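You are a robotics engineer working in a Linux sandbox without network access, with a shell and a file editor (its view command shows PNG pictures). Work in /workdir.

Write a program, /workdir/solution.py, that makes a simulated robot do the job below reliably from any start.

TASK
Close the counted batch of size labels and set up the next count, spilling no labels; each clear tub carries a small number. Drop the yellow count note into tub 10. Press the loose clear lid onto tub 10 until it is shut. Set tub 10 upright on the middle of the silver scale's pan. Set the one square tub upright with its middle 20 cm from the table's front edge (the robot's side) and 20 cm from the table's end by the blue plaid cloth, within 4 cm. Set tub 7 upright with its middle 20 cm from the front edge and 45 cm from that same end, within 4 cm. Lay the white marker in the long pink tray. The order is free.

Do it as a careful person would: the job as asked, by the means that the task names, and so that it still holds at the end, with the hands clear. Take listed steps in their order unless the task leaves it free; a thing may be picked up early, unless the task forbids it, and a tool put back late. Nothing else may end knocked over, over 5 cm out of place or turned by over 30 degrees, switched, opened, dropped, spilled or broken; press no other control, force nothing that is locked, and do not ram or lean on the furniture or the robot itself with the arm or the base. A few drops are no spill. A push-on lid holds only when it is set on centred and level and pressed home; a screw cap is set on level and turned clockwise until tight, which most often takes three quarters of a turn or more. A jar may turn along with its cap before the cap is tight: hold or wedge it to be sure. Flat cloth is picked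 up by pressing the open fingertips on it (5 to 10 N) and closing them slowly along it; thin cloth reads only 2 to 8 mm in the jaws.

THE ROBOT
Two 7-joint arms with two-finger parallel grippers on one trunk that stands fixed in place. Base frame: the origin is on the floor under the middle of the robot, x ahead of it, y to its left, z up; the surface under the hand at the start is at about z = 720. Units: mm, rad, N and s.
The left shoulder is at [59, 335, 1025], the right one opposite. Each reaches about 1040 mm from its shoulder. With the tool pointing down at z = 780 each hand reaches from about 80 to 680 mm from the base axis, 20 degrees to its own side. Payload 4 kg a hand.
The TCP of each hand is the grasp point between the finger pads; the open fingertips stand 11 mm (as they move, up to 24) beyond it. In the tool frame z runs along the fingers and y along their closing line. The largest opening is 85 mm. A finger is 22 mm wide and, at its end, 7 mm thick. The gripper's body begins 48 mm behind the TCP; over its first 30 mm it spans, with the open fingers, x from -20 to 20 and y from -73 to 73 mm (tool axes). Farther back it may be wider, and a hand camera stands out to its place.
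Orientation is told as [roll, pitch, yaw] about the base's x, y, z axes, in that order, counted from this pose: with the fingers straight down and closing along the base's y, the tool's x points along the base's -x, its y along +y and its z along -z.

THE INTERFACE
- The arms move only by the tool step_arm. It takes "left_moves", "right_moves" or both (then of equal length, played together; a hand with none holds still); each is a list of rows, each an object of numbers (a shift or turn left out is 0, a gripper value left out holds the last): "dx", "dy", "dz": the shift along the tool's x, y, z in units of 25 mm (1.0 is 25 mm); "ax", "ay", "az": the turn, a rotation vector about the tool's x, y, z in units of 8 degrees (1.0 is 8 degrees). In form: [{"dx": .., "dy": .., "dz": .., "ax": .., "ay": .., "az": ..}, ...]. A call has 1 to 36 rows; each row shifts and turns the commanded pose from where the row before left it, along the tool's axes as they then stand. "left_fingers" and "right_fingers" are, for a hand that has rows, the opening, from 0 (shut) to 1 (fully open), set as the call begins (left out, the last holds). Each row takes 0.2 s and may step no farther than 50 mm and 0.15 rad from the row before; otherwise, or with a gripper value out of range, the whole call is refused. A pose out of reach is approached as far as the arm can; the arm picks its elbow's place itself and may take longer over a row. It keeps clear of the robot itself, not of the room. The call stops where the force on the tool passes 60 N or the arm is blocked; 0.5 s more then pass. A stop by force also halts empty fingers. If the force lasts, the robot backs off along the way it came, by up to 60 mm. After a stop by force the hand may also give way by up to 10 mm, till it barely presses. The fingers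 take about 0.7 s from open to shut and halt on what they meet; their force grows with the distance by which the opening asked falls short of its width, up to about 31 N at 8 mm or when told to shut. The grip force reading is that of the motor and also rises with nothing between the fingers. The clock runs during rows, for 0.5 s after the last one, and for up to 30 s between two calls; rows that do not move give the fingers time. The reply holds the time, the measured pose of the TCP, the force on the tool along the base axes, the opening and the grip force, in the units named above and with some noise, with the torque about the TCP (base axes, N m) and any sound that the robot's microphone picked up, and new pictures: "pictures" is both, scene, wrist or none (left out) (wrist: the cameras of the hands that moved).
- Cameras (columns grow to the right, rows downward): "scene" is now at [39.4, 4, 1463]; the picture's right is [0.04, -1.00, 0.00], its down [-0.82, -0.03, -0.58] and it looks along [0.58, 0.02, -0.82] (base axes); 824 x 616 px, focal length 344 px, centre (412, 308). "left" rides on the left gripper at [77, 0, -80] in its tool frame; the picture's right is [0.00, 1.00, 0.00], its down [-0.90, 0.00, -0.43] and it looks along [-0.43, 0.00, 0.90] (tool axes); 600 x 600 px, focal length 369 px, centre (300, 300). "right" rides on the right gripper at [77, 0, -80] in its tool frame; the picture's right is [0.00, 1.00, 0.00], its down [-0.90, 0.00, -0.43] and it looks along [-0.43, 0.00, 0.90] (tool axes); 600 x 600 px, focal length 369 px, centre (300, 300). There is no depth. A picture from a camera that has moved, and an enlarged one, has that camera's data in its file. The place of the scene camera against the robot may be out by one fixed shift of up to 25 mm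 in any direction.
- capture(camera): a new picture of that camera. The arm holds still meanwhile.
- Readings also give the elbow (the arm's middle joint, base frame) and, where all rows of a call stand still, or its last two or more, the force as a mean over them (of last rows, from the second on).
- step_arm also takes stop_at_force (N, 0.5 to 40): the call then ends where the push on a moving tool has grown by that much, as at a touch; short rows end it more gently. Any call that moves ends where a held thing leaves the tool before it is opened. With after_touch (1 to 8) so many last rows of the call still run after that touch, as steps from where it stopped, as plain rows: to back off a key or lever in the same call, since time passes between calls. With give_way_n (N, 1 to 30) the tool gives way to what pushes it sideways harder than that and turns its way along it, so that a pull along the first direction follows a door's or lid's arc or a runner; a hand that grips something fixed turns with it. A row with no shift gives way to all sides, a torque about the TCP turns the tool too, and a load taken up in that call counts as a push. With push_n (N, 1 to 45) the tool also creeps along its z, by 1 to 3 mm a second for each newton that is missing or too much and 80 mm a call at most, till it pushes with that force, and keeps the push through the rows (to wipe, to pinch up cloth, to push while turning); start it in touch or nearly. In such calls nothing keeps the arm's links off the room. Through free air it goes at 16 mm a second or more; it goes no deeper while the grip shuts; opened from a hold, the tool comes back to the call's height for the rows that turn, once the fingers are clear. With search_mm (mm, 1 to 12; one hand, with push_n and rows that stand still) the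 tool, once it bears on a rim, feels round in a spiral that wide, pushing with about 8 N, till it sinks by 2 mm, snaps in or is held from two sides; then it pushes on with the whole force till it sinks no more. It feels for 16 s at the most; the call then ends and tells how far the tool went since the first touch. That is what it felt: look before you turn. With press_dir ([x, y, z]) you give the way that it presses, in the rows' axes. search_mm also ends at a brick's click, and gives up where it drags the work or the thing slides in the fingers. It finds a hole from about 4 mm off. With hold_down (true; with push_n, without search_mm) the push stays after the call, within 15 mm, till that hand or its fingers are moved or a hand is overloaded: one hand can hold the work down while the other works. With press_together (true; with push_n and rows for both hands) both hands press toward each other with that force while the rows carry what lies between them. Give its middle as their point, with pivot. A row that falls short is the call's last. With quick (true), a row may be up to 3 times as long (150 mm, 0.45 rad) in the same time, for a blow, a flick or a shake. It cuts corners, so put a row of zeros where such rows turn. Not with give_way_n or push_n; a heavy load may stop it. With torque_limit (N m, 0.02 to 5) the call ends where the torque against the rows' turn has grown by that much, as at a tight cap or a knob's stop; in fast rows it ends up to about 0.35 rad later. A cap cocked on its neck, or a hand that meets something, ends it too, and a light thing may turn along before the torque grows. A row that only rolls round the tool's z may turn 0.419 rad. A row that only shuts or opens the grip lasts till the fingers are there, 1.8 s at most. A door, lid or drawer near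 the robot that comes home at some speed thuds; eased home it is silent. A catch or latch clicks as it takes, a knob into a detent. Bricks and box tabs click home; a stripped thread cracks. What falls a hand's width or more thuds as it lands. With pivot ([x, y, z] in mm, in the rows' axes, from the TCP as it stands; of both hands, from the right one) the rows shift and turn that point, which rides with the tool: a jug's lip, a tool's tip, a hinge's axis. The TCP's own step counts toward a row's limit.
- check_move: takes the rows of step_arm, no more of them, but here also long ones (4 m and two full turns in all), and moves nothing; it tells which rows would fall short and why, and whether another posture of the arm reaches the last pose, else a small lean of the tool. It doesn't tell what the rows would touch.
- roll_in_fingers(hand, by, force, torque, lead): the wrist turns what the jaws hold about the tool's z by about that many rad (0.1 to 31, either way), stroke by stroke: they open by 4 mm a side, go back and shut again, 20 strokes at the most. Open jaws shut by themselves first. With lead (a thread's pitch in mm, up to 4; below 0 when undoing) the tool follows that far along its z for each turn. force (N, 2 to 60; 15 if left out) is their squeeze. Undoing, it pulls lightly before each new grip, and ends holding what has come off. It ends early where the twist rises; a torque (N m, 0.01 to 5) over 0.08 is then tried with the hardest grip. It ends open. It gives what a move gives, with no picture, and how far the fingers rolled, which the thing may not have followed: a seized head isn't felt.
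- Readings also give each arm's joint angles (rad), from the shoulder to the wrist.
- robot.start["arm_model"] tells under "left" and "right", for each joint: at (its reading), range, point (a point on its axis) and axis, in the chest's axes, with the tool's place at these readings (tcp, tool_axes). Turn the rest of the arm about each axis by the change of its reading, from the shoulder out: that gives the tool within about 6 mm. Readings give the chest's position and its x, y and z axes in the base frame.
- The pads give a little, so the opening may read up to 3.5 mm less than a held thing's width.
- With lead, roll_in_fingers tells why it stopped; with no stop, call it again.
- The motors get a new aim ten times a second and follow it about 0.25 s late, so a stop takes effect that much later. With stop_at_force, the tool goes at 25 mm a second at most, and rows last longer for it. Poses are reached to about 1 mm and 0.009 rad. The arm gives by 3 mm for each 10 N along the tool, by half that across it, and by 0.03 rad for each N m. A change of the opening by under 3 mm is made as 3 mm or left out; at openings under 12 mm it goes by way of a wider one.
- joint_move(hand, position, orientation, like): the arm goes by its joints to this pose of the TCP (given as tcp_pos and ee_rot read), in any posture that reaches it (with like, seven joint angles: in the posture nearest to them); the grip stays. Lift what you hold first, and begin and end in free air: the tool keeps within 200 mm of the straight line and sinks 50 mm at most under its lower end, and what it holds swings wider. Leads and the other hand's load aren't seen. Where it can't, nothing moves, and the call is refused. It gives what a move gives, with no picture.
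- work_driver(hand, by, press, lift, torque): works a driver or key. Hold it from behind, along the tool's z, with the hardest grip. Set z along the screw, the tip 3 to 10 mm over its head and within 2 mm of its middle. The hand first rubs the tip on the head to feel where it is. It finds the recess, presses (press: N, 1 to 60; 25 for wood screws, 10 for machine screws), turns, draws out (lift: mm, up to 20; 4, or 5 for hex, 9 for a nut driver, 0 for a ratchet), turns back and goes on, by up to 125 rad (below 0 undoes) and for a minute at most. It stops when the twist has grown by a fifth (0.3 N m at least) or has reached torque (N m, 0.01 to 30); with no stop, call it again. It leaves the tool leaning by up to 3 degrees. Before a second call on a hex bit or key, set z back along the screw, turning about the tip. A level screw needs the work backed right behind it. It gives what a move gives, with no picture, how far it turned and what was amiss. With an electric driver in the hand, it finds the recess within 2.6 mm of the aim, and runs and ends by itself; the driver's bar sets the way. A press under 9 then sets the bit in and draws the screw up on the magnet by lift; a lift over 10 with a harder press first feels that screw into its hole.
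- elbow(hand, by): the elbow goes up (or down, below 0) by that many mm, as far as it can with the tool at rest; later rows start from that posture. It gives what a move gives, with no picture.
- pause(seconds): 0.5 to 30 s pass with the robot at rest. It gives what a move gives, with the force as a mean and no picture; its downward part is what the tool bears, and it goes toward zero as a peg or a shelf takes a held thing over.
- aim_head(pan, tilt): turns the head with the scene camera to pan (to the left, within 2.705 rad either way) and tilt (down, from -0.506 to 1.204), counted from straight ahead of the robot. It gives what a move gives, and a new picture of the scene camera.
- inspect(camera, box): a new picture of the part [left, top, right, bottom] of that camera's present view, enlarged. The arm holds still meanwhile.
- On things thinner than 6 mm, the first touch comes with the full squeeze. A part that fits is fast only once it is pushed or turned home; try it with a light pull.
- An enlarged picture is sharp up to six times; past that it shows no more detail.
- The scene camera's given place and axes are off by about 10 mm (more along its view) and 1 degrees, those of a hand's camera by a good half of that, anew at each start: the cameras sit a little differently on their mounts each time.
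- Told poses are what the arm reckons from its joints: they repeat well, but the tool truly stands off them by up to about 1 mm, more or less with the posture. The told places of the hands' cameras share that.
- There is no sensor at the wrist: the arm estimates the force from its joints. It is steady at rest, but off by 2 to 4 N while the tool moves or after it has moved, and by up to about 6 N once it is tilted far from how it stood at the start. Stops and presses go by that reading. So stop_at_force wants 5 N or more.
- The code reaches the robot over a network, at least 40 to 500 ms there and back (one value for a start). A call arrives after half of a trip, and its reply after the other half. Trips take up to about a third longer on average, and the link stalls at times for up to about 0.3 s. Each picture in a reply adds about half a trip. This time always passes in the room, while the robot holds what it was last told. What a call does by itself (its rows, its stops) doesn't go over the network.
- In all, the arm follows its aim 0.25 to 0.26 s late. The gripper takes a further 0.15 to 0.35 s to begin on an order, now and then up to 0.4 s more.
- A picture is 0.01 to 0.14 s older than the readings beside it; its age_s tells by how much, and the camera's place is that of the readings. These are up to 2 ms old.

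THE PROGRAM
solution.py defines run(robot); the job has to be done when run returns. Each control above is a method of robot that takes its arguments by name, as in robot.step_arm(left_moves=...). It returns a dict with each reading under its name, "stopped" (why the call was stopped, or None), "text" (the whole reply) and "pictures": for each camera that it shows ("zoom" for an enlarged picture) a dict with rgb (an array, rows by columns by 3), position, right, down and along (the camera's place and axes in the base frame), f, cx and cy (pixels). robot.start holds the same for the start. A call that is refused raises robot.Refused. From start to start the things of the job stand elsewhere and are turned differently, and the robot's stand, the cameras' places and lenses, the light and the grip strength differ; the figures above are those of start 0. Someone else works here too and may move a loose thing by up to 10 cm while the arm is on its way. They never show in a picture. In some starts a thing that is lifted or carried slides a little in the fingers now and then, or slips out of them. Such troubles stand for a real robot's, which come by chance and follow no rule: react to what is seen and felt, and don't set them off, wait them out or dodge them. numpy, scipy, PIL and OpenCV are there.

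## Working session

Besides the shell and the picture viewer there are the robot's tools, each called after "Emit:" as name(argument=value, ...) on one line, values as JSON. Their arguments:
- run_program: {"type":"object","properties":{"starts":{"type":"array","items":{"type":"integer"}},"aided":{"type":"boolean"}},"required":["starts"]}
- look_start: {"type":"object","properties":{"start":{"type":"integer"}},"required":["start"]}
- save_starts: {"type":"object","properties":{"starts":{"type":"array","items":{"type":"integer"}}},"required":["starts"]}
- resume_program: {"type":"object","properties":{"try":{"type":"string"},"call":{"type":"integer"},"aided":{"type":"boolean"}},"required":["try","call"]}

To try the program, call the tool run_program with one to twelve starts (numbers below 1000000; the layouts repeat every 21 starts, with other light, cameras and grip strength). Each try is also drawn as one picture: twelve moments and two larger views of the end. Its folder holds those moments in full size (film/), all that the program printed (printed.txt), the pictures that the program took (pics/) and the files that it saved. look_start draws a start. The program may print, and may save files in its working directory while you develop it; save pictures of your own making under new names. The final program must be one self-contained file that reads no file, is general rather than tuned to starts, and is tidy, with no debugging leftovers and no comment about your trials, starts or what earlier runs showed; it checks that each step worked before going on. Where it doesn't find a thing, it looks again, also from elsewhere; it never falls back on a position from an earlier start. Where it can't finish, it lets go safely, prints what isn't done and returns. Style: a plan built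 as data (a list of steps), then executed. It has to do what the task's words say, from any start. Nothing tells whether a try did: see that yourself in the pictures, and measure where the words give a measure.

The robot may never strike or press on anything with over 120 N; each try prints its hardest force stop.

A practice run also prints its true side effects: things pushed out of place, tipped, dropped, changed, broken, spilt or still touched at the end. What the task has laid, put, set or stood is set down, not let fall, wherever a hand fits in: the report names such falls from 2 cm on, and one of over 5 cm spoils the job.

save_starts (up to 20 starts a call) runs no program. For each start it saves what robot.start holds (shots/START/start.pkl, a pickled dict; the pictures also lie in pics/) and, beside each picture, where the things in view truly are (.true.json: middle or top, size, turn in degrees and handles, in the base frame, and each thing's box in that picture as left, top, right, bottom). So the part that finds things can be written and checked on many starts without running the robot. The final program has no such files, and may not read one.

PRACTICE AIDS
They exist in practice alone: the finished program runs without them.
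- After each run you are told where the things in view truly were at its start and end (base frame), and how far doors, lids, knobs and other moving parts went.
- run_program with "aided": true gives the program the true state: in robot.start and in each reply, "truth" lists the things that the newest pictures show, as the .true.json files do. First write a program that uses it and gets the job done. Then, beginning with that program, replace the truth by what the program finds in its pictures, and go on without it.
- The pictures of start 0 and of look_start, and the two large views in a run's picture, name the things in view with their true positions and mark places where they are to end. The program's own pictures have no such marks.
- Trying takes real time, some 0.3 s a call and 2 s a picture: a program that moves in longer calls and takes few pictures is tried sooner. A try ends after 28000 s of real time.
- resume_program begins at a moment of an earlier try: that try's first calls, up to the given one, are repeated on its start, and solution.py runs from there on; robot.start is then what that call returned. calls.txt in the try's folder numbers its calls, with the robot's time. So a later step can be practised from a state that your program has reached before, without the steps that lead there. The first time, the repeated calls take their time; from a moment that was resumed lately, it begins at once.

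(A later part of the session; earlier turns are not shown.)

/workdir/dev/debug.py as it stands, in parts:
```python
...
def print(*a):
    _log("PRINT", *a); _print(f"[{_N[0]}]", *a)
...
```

```bash
cd /workdir && ls -l --time-style=full-iso shots/200000/start.pkl shots/200019/start.pkl my/a.png | cut -c24-; cat > dev/expo.py <<'EOF'
import glob,cv2,numpy as np,sys
R=[]
for d in glob.glob('/workdir/shots/*/pics')+glob.glob('/workdir/runs/*/pics'):
    n=d.split('/')[-2].split('start')[-1]
    for s in ('left','right'):
        im=cv2.imread(f'{d}/000_{s}.png')
        if im is None: continue
        im=im[:400].astype('f4'); b,g,r=cv2.split(im); wood=(r>g*1.12)&(g>b*1.15)
        R.append((n,s,float(np.median(g[wood])),float(np.mean(im.min(2)>=250)),float(np.median((r/(g+1))[wood])),float(np.median((b/(g+1))[wood])),'runs' in d))
D={}
for r in R: D[r[:2]]=r if r[:2] not in D or r[-1] else D[r[:2]]
R=list(D.values()); print(len(R))
for k,name in ((2,'g'),(4,'r/g'),(5,'b/g')):
    R.sort(key=lambda r:r[k]); print(name,'lo',[(r[0],r[1][0],round(r[k],2),'ran'*r[-1]) for r in R[:5]],'\n   hi',[(r[0],r[1][0],round(r[k],2),'ran'*r[-1]) for r in R[-7:]])
EOF
python3 dev/expo.py
```

```text
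t 3493838 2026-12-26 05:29:05.831765483 +0000 my/a.png
t 3687456 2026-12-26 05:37:54.358036805 +0000 shots/200000/start.pkl
t 3687455 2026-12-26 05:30:37.803769362 +0000 shots/200019/start.pkl
334
g lo [('126019', 'r', 60.0, 'ran'), ('3', 'r', 61.0, 'ran'), ('8403', 'r', 61.0, 'ran'), ('8403', 'l', 64.0, 'ran'), ('1059', 'r', 65.0, 'ran')] 
   hi [('25', 'l', 114.0, ''), ('63003', 'l', 115.0, 'ran'), ('126004', 'r', 116.0, 'ran'), ('21011', 'r', 118.0, 'ran'), ('1051', 'l', 120.0, 'ran'), ('28', 'l', 129.0, ''), ('147018', 'r', 194.0, 'ran')]
r/g lo [('147018', 'r', 1.29, 'ran'), ('10509', 'l', 1.39, 'ran'), ('21011', 'r', 1.42, 'ran'), ('126003', 'l', 1.44, 'ran'), ('42009', 'l', 1.47, 'ran')] 
   hi [('84007', 'l', 1.68, 'ran'), ('42015', 'l', 1.69, 'ran'), ('6308', 'l', 1.69, 'ran'), ('200003', 'l', 1.69, ''), ('36', 'l', 1.7, ''), ('11', 'l', 1.71, 'ran'), ('200001', 'l', 1.76, '')]
b/g lo [('10517', 'r', 0.44, 'ran'), ('200001', 'l', 0.44, ''), ('4210', 'r', 0.44, 'ran'), ('10517', 'l', 0.44, 'ran'), ('8403', 'r', 0.45, 'ran')] 
   hi [('126011', 'r', 0.58, 'ran'), ('8400', 'r', 0.59, 'ran'), ('147006', 'r', 0.59, 'ran'), ('105011', 'r', 0.59, 'ran'), ('147005', 'r', 0.59, 'ran'), ('42013', 'r', 0.59, 'ran'), ('21011', 'r', 0.6, 'ran')]
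[ WARN:0@3.172] global loadsave.cpp:275 findDecoder imread_('/workdir/runs/077_start2022/pics/000_left.png'): can't open/read file: check file path/integrity
[ WARN:0@3.172] global loadsave.cpp:275 findDecoder imread_('/workdir/runs/077_start2022/pics/000_right.png'): can't open/read file: check file path/integrity
[ WARN:0@3.172] global loadsave.cpp:275 findDecoder imread_('/workdir/runs/022_start4/pics/000_left.png'): can't open/read file: check file path/integrity
[ WARN:0@3.172] global loadsave.cpp:275 findDecoder imread_('/workdir/runs/022_start4/pics/000_right.png'): can't open/read file: check file path/integrity
[ WARN:0@3.222] global loadsave.cpp:275 findDecoder imread_('/workdir/runs/029_start4/pics/000_left.png'): can't open/read file: check file path/integrity
[ WARN:0@3.222] global loadsave.cpp:275 findDecoder imread_('/workdir/runs/029_start4/pics/000_right.png'): can't open/read file: check file path/integrity
[ WARN:0@3.464] global loadsave.cpp:275 findDecoder imread_('/workdir/runs/016_start8/pics/000_left.png'): can't open/read file: check file path/integrity
[ WARN:0@3.464] global loadsave.cpp:275 findDecoder imread_('/workdir/runs/016_start8/pics/000_right.png'): can't open/read file: check file path/integrity
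[ WARN:0@3.464] global loadsave.cpp:275 findDecoder imread_('/workdir/runs/058_start2018/pics/000_left.png'): can't open/read file: check file path/integrity
[ WARN:0@3.464] global loadsave.cpp:275 findDecoder imread_('/workdir/runs/058_start2018/pics/000_right.png'): can't open/read file: check file path/integrity
[ WARN:0@3.515] global loadsave.cpp:275 findDecoder imread_('/workdir/runs/056_start2018/pics/000_left.png'): can't open/read file: check file path/integrity
[ WARN:0@3.515] global loadsave.cpp:275 findDecoder imread_('/workdir/runs/056_start2018/pics/000_right.png'): can't open/read file: check file path/integrity
[ WARN:0@4.112] global loadsave.cpp:275 findDecoder imread_('/workdir/runs/109_start126000/pics/000_left.png'): can't open/read file: check file path/integrity
[ WARN:0@4.112] global loadsave.cpp:275 findDecoder imread_('/workdir/runs/109_start126000/pics/000_right.png'): can't open/read file: check file path/integrity
[ WARN:0@4.112] global loadsave.cpp:275 findDecoder imread_('/workdir/runs/072_start8409/pics/000_left.png'): can't open/read file: check file path/integrity
[ WARN:0@4.112] global loadsave.cpp:275 findDecoder imread_('/workdir/runs/072_start8409/pics/000_right.png'): can't open/read file: check file path/integrity
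[ WARN:0@4.589] global loadsave.cpp:275 findDecoder imread_('/workdir/runs/076_start8409/pics/000_left.png'): can't open/read file: check file path/integrity
[ WARN:0@4.589] global loadsave.cpp:275 findDecoder imread_('/workdir/runs/076_start8409/pics/000_right.png'): can't open/read file: check file path/integrity
[ WARN:0@4.640] global loadsave.cpp:275 findDecoder imread_('/workdir/runs/093_start42019/pics/000_left.png'): can't open/read file: check file path/integrity
[ WARN:0@4.640] global loadsave.cpp:275 findDecoder imread_('/workdir/runs/093_start42019/pics/000_right.png'): can't open/read file: check file path/integrity
[ WARN:0@4.840] global loadsave.cpp:275 findDecoder imread_('/workdir/runs/039_start2022/pics/000_left.png'): can't open/read file: check file path/integrity
[ WARN:0@4.840] global loadsave.cpp:275 findDecoder imread_('/workdir/runs/039_start2022/pics/000_right.png'): can't open/read file: check file path/integrity
[ WARN:0@4.888] global loadsave.cpp:275 findDecoder imread_('/workdir/runs/049_start1051/pics/000_left.png'): can't open/read file: check file path/integrity
[ WARN:0@4.888] global loadsave.cpp:275 findDecoder imread_('/workdir/runs/049_start1051/pics/000_right.png'): can't open/read file: check file path/integrity
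[ WARN:0@4.996] global loadsave.cpp:275 findDecoder imread_('/workdir/runs/094_start42019/pics/000_left.png'): can't open/read file: check file path/integrity
[ WARN:0@4.996] global loadsave.cpp:275 findDecoder imread_('/workdir/runs/094_start42019/pics/000_right.png'): can't open/read file: check file path/integrity
[ WARN:0@5.268] global loadsave.cpp:275 findDecoder imread_('/workdir/runs/090_start42019/pics/000_left.png'): can't open/read file: check file path/integrity
[ WARN:0@5.268] global loadsave.cpp:275 findDecoder imread_('/workdir/runs/090_start42019/pics/000_right.png'): can't open/read file: check file path/integrity
[ WARN:0@5.268] global loadsave.cpp:275 findDecoder imread_('/workdir/runs/075_start8409/pics/000_left.png'): can't open/read file: check file path/integrity
[ WARN:0@5.268] global loadsave.cpp:275 findDecoder imread_('/workdir/runs/075_start8409/pics/000_right.png'): can't open/read file: check file path/integrity
[ WARN:0@5.321] global loadsave.cpp:275 findDecoder imread_('/workdir/runs/084_start10518/pics/000_left.png'): can't open/read file: check file path/integrity
[ WARN:0@5.321] global loadsave.cpp:275 findDecoder imread_('/workdir/runs/084_start10518/pics/000_right.png'): can't open/read file: check file path/integrity
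[ WARN:0@5.708] global loadsave.cpp:275 findDecoder imread_('/workdir/runs/043_start2022/pics/000_left.png'): can't open/read file: check file path/integrity
[ WARN:0@5.708] global loadsave.cpp:275 findDecoder imread_('/workdir/runs/043_start2022/pics/000_right.png'): can't open/read file: check file path/integrity
[ WARN:0@5.708] global loadsave.cpp:275 findDecoder imread_('/workdir/runs/019_start8/pics/000_left.png'): can't open/read file: check file path/integrity
[ WARN:0@5.708] global loadsave.cpp:275 findDecoder imread_('/workdir/runs/019_start8/pics/000_right.png'): can't open/read file: check file path/integrity
[ WARN:0@5.708] global loadsave.cpp:275 findDecoder imread_('/workdir/runs/024_start4/pics/000_left.png'): can't open/read file: check file path/integrity
[ WARN:0@5.708] global loadsave.cpp:275 findDecoder imread_('/workdir/runs/024_start4/pics/000_right.png'): can't open/read file: check file path/integrity
[ WARN:0@6.088] global loadsave.cpp:275 findDecoder imread_('/workdir/runs/102_start63003/pics/000_left.png'): can't open/read file: check file path/integrity
[ WARN:0@6.088] global loadsave.cpp:275 findDecoder imread_('/workdir/runs/102_start63003/pics/000_right.png'): can't open/read file: check file path/integrity
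[ WARN:0@6.353] global loadsave.cpp:275 findDecoder imread_('/workdir/runs/091_start21001/pics/000_left.png'): can't open/read file: check file path/integrity
[ WARN:0@6.353] global loadsave.cpp:275 findDecoder imread_('/workdir/runs/091_start21001/pics/000_right.png'): can't open/read file: check file path/integrity
[ WARN:0@6.454] global loadsave.cpp:275 findDecoder imread_('/workdir/runs/082_start10518/pics/000_left.png'): can't open/read file: check file path/integrity
[ WARN:0@6.454] global loadsave.cpp:275 findDecoder imread_('/workdir/runs/082_start10518/pics/000_right.png'): can't open/read file: check file path/integrity
[ WARN:0@6.502] global loadsave.cpp:275 findDecoder imread_('/workdir/runs/052_start2018/pics/000_left.png'): can't open/read file: check file path/integrity
[ WARN:0@6.502] global loadsave.cpp:275 findDecoder imread_('/workdir/runs/052_start2018/pics/000_right.png'): can't open/read file: check file path/integrity
[ WARN:0@6.502] global loadsave.cpp:275 findDecoder imread_('/workdir/runs/110_start126000/pics/000_left.png'): can't open/read file: check file path/integrity
[ WARN:0@6.502] global loadsave.cpp:275 findDecoder imread_('/workdir/runs/110_start126000/pics/000_right.png'): can't open/read file: check file path/integrity
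[ WARN:0@6.502] global loadsave.cpp:275 findDecoder imread_('/workdir/runs/010_start10/pics/000_left.png'): can't open/read file: check file path/integrity
[ WARN:0@6.502] global loadsave.cpp:275 findDecoder imread_('/workdir/runs/010_start10/pics/000_right.png'): can't open/read file: check file path/integrity
[ WARN:0@6.502] global loadsave.cpp:275 findDecoder imread_('/workdir/runs/100_start63003/pics/000_left.png'): can't open/read file: check file path/integrity
[ WARN:0@6.502] global loadsave.cpp:275 findDecoder imread_('/workdir/runs/100_start63003/pics/000_right.png'): can't open/read file: check file path/integrity
[ WARN:0@7.232] global loadsave.cpp:275 findDecoder imread_('/workdir/runs/020_start8/pics/000_left.png'): can't open/read file: check file path/integrity
[ WARN:0@7.232] global loadsave.cpp:275 findDecoder imread_('/workdir/runs/020_start8/pics/000_right.png'): can't open/read file: check file path/integrity
[ WARN:0@7.232] global loadsave.cpp:275 findDecoder imread_('/workdir/runs/053_start2018/pics/000_left.png'): can't open/read file: check file path/integrity
[ WARN:0@7.232] global loadsave.cpp:275 findDecoder imread_('/workdir/runs/053_start2018/pics/000_right.png'): can't open/read file: check file path/integrity
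[ WARN:0@8.132] global loadsave.cpp:275 findDecoder imread_('/workdir/runs/055_start2018/pics/000_left.png'): can't open/read file: check file path/integrity
[ WARN:0@8.132] global loadsave.cpp:275 findDecoder imread_('/workdir/runs/055_start2018/pics/000_right.png'): can't open/read file: check file path/integrity
[ WARN:0@8.191] global loadsave.cpp:275 findDecoder imread_('/workdir/runs/048_start1051/pics/000_left.png'): can't open/read file: check file path/integrity
[ WARN:0@8.191] global loadsave.cpp:275 findDecoder imread_('/workdir/runs/048_start1051/pics/000_right.png'): can't open/read file: check file path/integrity
[ WARN:0@8.426] global loadsave.cpp:275 findDecoder imread_('/workdir/runs/097_start63003/pics/000_left.png'): can't open/read file: check file path/integrity
[ WARN:0@8.426] global loadsave.cpp:275 findDecoder imread_('/workdir/runs/097_start63003/pics/000_right.png'): can't open/read file: check file path/integrity
[ WARN:0@8.532] global loadsave.cpp:275 findDecoder imread_('/workdir/runs/079_start2019/pics/000_left.png'): can't open/read file: check file path/integrity
[ WARN:0@8.532] global loadsave.cpp:275 findDecoder imread_('/workdir/runs/079_start2019/pics/000_right.png'): can't open/read file: check file path/integrity
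[ WARN:0@8.701] global loadsave.cpp:275 findDecoder imread_('/workdir/runs/063_start8409/pics/000_left.png'): can't open/read file: check file path/integrity
[ WARN:0@8.701] global loadsave.cpp:275 findDecoder imread_('/workdir/runs/063_start8409/pics/000_right.png'): can't open/read file: check file path/integrity
[ WARN:0@8.819] global loadsave.cpp:275 findDecoder imread_('/workdir/runs/086_start10518/pics/000_left.png'): can't open/read file: check file path/integrity
[ WARN:0@8.819] global loadsave.cpp:275 findDecoder imread_('/workdir/runs/086_start10518/pics/000_right.png'): can't open/read file: check file path/integrity
[ WARN:0@8.819] global loadsave.cpp:275 findDecoder imread_('/workdir/runs/032_start4/pics/000_left.png'): can't open/read file: check file path/integrity
[ WARN:0@8.819] global loadsave.cpp:275 findDecoder imread_('/workdir/runs/032_start4/pics/000_right.png'): can't open/read file: check file path/integrity
[ WARN:0@8.924] global loadsave.cpp:275 findDecoder imread_('/workdir/runs/026_start4/pics/000_left.png'): can't open/read file: check file path/integrity
[ WARN:0@8.924] global loadsave.cpp:275 findDecoder imread_('/workdir/runs/026_start4/pics/000_right.png'): can't open/read file: check file path/integrity
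[ WARN:0@8.924] global loadsave.cpp:275 findDecoder imread_('/workdir/runs/066_start8409/pics/000_left.png'): can't open/read file: check file path/integrity
[ WARN:0@8.924] global loadsave.cpp:275 findDecoder imread_('/workdir/runs/066_start8409/pics/000_right.png'): can't open/read file: check file path/integrity
[ WARN:0@8.924] global loadsave.cpp:275 findDecoder imread_('/workdir/runs/111_start126000/pics/000_left.png'): can't open/read file: check file path/integrity
[ WARN:0@8.924] global loadsave.cpp:275 findDecoder imread_('/workdir/runs/111_start126000/pics/000_right.png'): can't open/read file: check file path/integrity
[ WARN:0@9.036] global loadsave.cpp:275 findDecoder imread_('/workdir/runs/073_start8409/pics/000_left.png'): can't open/read file: check file path/integrity
[ WARN:0@9.036] global loadsave.cpp:275 findDecoder imread_('/workdir/runs/073_start8409/pics/000_right.png'): can't open/read file: check file path/integrity
[ WARN:0@9.141] global loadsave.cpp:275 findDecoder imread_('/workdir/runs/047_start1051/pics/000_left.png'): can't open/read file: check file path/integrity
[ WARN:0@9.141] global loadsave.cpp:275 findDecoder imread_('/workdir/runs/047_start1051/pics/000_right.png'): can't open/read file: check file path/integrity
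[ WARN:0@9.141] global loadsave.cpp:275 findDecoder imread_('/workdir/runs/098_start63003/pics/000_left.png'): can't open/read file: check file path/integrity
[ WARN:0@9.141] global loadsave.cpp:275 findDecoder imread_('/workdir/runs/098_start63003/pics/000_right.png'): can't open/read file: check file path/integrity
[ WARN:0@9.141] global loadsave.cpp:275 findDecoder imread_('/workdir/runs/040_start2022/pics/000_left.png'): can't open/read file: check file path/integrity
[ WARN:0@9.141] global loadsave.cpp:275 findDecoder imread_('/workdir/runs/040_start2022/pics/000_right.png'): can't open/read file: check file path/integrity
[ WARN:0@9.317] global loadsave.cpp:275 findDecoder imread_('/workdir/runs/027_start4/pics/000_left.png'): can't open/read file: check file path/integrity
[ WARN:0@9.317] global loadsave.cpp:275 findDecoder imread_('/workdir/runs/027_start4/pics/000_right.png'): can't open/read file: check file path/integrity
[ WARN:0@9.556] global loadsave.cpp:275 findDecoder imread_('/workdir/runs/083_start10518/pics/000_left.png'): can't open/read file: check file path/integrity
[ WARN:0@9.557] global loadsave.cpp:275 findDecoder imread_('/workdir/runs/083_start10518/pics/000_right.png'): can't open/read file: check file path/integrity
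[ WARN:0@9.932] global loadsave.cpp:275 findDecoder imread_('/workdir/runs/038_start2019/pics/000_left.png'): can't open/read file: check file path/integrity
[ WARN:0@9.932] global loadsave.cpp:275 findDecoder imread_('/workdir/runs/038_start2019/pics/000_right.png'): can't open/read file: check file path/integrity
[ WARN:0@10.180] global loadsave.cpp:275 findDecoder imread_('/workdir/runs/054_start2018/pics/000_left.png'): can't open/read file: check file path/integrity
[ WARN:0@10.180] global loadsave.cpp:275 findDecoder imread_('/workdir/runs/054_start2018/pics/000_right.png'): can't open/read file: check file path/integrity
[ WARN:0@10.241] global loadsave.cpp:275 findDecoder imread_('/workdir/runs/092_start21001/pics/000_left.png'): can't open/read file: check file path/integrity
[ WARN:0@10.241] global loadsave.cpp:275 findDecoder imread_('/workdir/runs/092_start21001/pics/000_right.png'): can't open/read file: check file path/integrity
[ WARN:0@10.241] global loadsave.cpp:275 findDecoder imread_('/workdir/runs/017_start8/pics/000_left.png'): can't open/read file: check file path/integrity
[ WARN:0@10.241] global loadsave.cpp:275 findDecoder imread_('/workdir/runs/017_start8/pics/000_right.png'): can't open/read file: check file path/integrity
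[ WARN:0@10.293] global loadsave.cpp:275 findDecoder imread_('/workdir/runs/045_start2019/pics/000_left.png'): can't open/read file: check file path/integrity
[ WARN:0@10.294] global loadsave.cpp:275 findDecoder imread_('/workdir/runs/045_start2019/pics/000_right.png'): can't open/read file: check file path/integrity
[ WARN:0@10.454] global loadsave.cpp:275 findDecoder imread_('/workdir/runs/078_start2019/pics/000_left.png'): can't open/read file: check file path/integrity
[ WARN:0@10.454] global loadsave.cpp:275 findDecoder imread_('/workdir/runs/078_start2019/pics/000_right.png'): can't open/read file: check file path/integrity
[ WARN:0@10.624] global loadsave.cpp:275 findDecoder imread_('/workdir/runs/081_start10518/pics/000_left.png'): can't open/read file: check file path/integrity
[ WARN:0@10.624] global loadsave.cpp:275 findDecoder imread_('/workdir/runs/081_start10518/pics/000_right.png'): can't open/read file: check file path/integrity
[ WARN:0@10.679] global loadsave.cpp:275 findDecoder imread_('/workdir/runs/031_start4/pics/000_left.png'): can't open/read file: check file path/integrity
[ WARN:0@10.679] global loadsave.cpp:275 findDecoder imread_('/workdir/runs/031_start4/pics/000_right.png'): can't open/read file: check file path/integrity
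[ WARN:0@10.777] global loadsave.cpp:275 findDecoder imread_('/workdir/runs/057_start2018/pics/000_left.png'): can't open/read file: check file path/integrity
[ WARN:0@10.777] global loadsave.cpp:275 findDecoder imread_('/workdir/runs/057_start2018/pics/000_right.png'): can't open/read file: check file path/integrity
[ WARN:0@10.827] global loadsave.cpp:275 findDecoder imread_('/workdir/runs/064_start8409/pics/000_left.png'): can't open/read file: check file path/integrity
[ WARN:0@10.827] global loadsave.cpp:275 findDecoder imread_('/workdir/runs/064_start8409/pics/000_right.png'): can't open/read file: check file path/integrity
[ WARN:0@11.094] global loadsave.cpp:275 findDecoder imread_('/workdir/runs/096_start63003/pics/000_left.png'): can't open/read file: check file path/integrity
[ WARN:0@11.094] global loadsave.cpp:275 findDecoder imread_('/workdir/runs/096_start63003/pics/000_right.png'): can't open/read file: check file path/integrity
[ WARN:0@11.251] global loadsave.cpp:275 findDecoder imread_('/workdir/runs/018_start8/pics/000_left.png'): can't open/read file: check file path/integrity
[ WARN:0@11.251] global loadsave.cpp:275 findDecoder imread_('/workdir/runs/018_start8/pics/000_right.png'): can't open/read file: check file path/integrity
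[ WARN:0@11.635] global loadsave.cpp:275 findDecoder imread_('/workdir/runs/108_start126000/pics/000_left.png'): can't open/read file: check file path/integrity
[ WARN:0@11.635] global loadsave.cpp:275 findDecoder imread_('/workdir/runs/108_start126000/pics/000_right.png'): can't open/read file: check file path/integrity
[ WARN:0@11.861] global loadsave.cpp:275 findDecoder imread_('/workdir/runs/044_start2019/pics/000_left.png'): can't open/read file: check file path/integrity
[ WARN:0@11.861] global loadsave.cpp:275 findDecoder imread_('/workdir/runs/044_start2019/pics/000_right.png'): can't open/read file: check file path/integrity
[ WARN:0@12.638] global loadsave.cpp:275 findDecoder imread_('/workdir/runs/085_start10518/pics/000_left.png'): can't open/read file: check file path/integrity
[ WARN:0@12.639] global loadsave.cpp:275 findDecoder imread_('/workdir/runs/085_start10518/pics/000_right.png'): can't open/read file: check file path/integrity
[ WARN:0@12.639] global loadsave.cpp:275 findDecoder imread_('/workdir/runs/099_start63003/pics/000_left.png'): can't open/read file: check file path/integrity
[ WARN:0@12.639] global loadsave.cpp:275 findDecoder imread_('/workdir/runs/099_start63003/pics/000_right.png'): can't open/read file: check file path/integrity
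[ WARN:0@12.639] global loadsave.cpp:275 findDecoder imread_('/workdir/runs/028_start4/pics/000_left.png'): can't open/read file: check file path/integrity
[ WARN:0@12.639] global loadsave.cpp:275 findDecoder imread_('/workdir/runs/028_start4/pics/000_right.png'): can't open/read file: check file path/integrity
[ WARN:0@12.639] global loadsave.cpp:275 findDecoder imread_('/workdir/runs/046_start2019/pics/000_left.png'): can't open/read file: check file path/integrity
[ WARN:0@12.639] global loadsave.cpp:275 findDecoder imread_('/workdir/runs/046_start2019/pics/000_right.png'): can't open/read file: check file path/integrity
[ WARN:0@12.688] global loadsave.cpp:275 findDecoder imread_('/workdir/runs/030_start0/pics/000_left.png'): can't open/read file: check file path/integrity
[ WARN:0@12.688] global loadsave.cpp:275 findDecoder imread_('/workdir/runs/030_start0/pics/000_right.png'): can't open/read file: check file path/integrity
[ WARN:0@13.096] global loadsave.cpp:275 findDecoder imread_('/workdir/runs/025_start4/pics/000_left.png'): can't open/read file: check file path/integrity
[ WARN:0@13.096] global loadsave.cpp:275 findDecoder imread_('/workdir/runs/025_start4/pics/000_right.png'): can't open/read file: check file path/integrity
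[ WARN:0@13.096] global loadsave.cpp:275 findDecoder imread_('/workdir/runs/051_start2018/pics/000_left.png'): can't open/read file: check file path/integrity
[ WARN:0@13.096] global loadsave.cpp:275 findDecoder imread_('/workdir/runs/051_start2018/pics/000_right.png'): can't open/read file: check file path/integrity
[ WARN:0@13.152] global loadsave.cpp:275 findDecoder imread_('/workdir/runs/065_start8409/pics/000_left.png'): can't open/read file: check file path/integrity
[ WARN:0@13.152] global loadsave.cpp:275 findDecoder imread_('/workdir/runs/065_start8409/pics/000_right.png'): can't open/read file: check file path/integrity
[ WARN:0@13.408] global loadsave.cpp:275 findDecoder imread_('/workdir/runs/062_start8409/pics/000_left.png'): can't open/read file: check file path/integrity
[ WARN:0@13.408] global loadsave.cpp:275 findDecoder imread_('/workdir/runs/062_start8409/pics/000_right.png'): can't open/read file: check file path/integrity
[ WARN:0@13.408] global loadsave.cpp:275 findDecoder imread_('/workdir/runs/023_start4/pics/000_left.png'): can't open/read file: check file path/integrity
[ WARN:0@13.408] global loadsave.cpp:275 findDecoder imread_('/workdir/runs/023_start4/pics/000_right.png'): can't open/read file: check file path/integrity
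[ WARN:0@13.604] global loadsave.cpp:275 findDecoder imread_('/workdir/runs/036_start1059/pics/000_left.png'): can't open/read file: check file path/integrity
[ WARN:0@13.604] global loadsave.cpp:275 findDecoder imread_('/workdir/runs/036_start1059/pics/000_right.png'): can't open/read file: check file path/integrity
```

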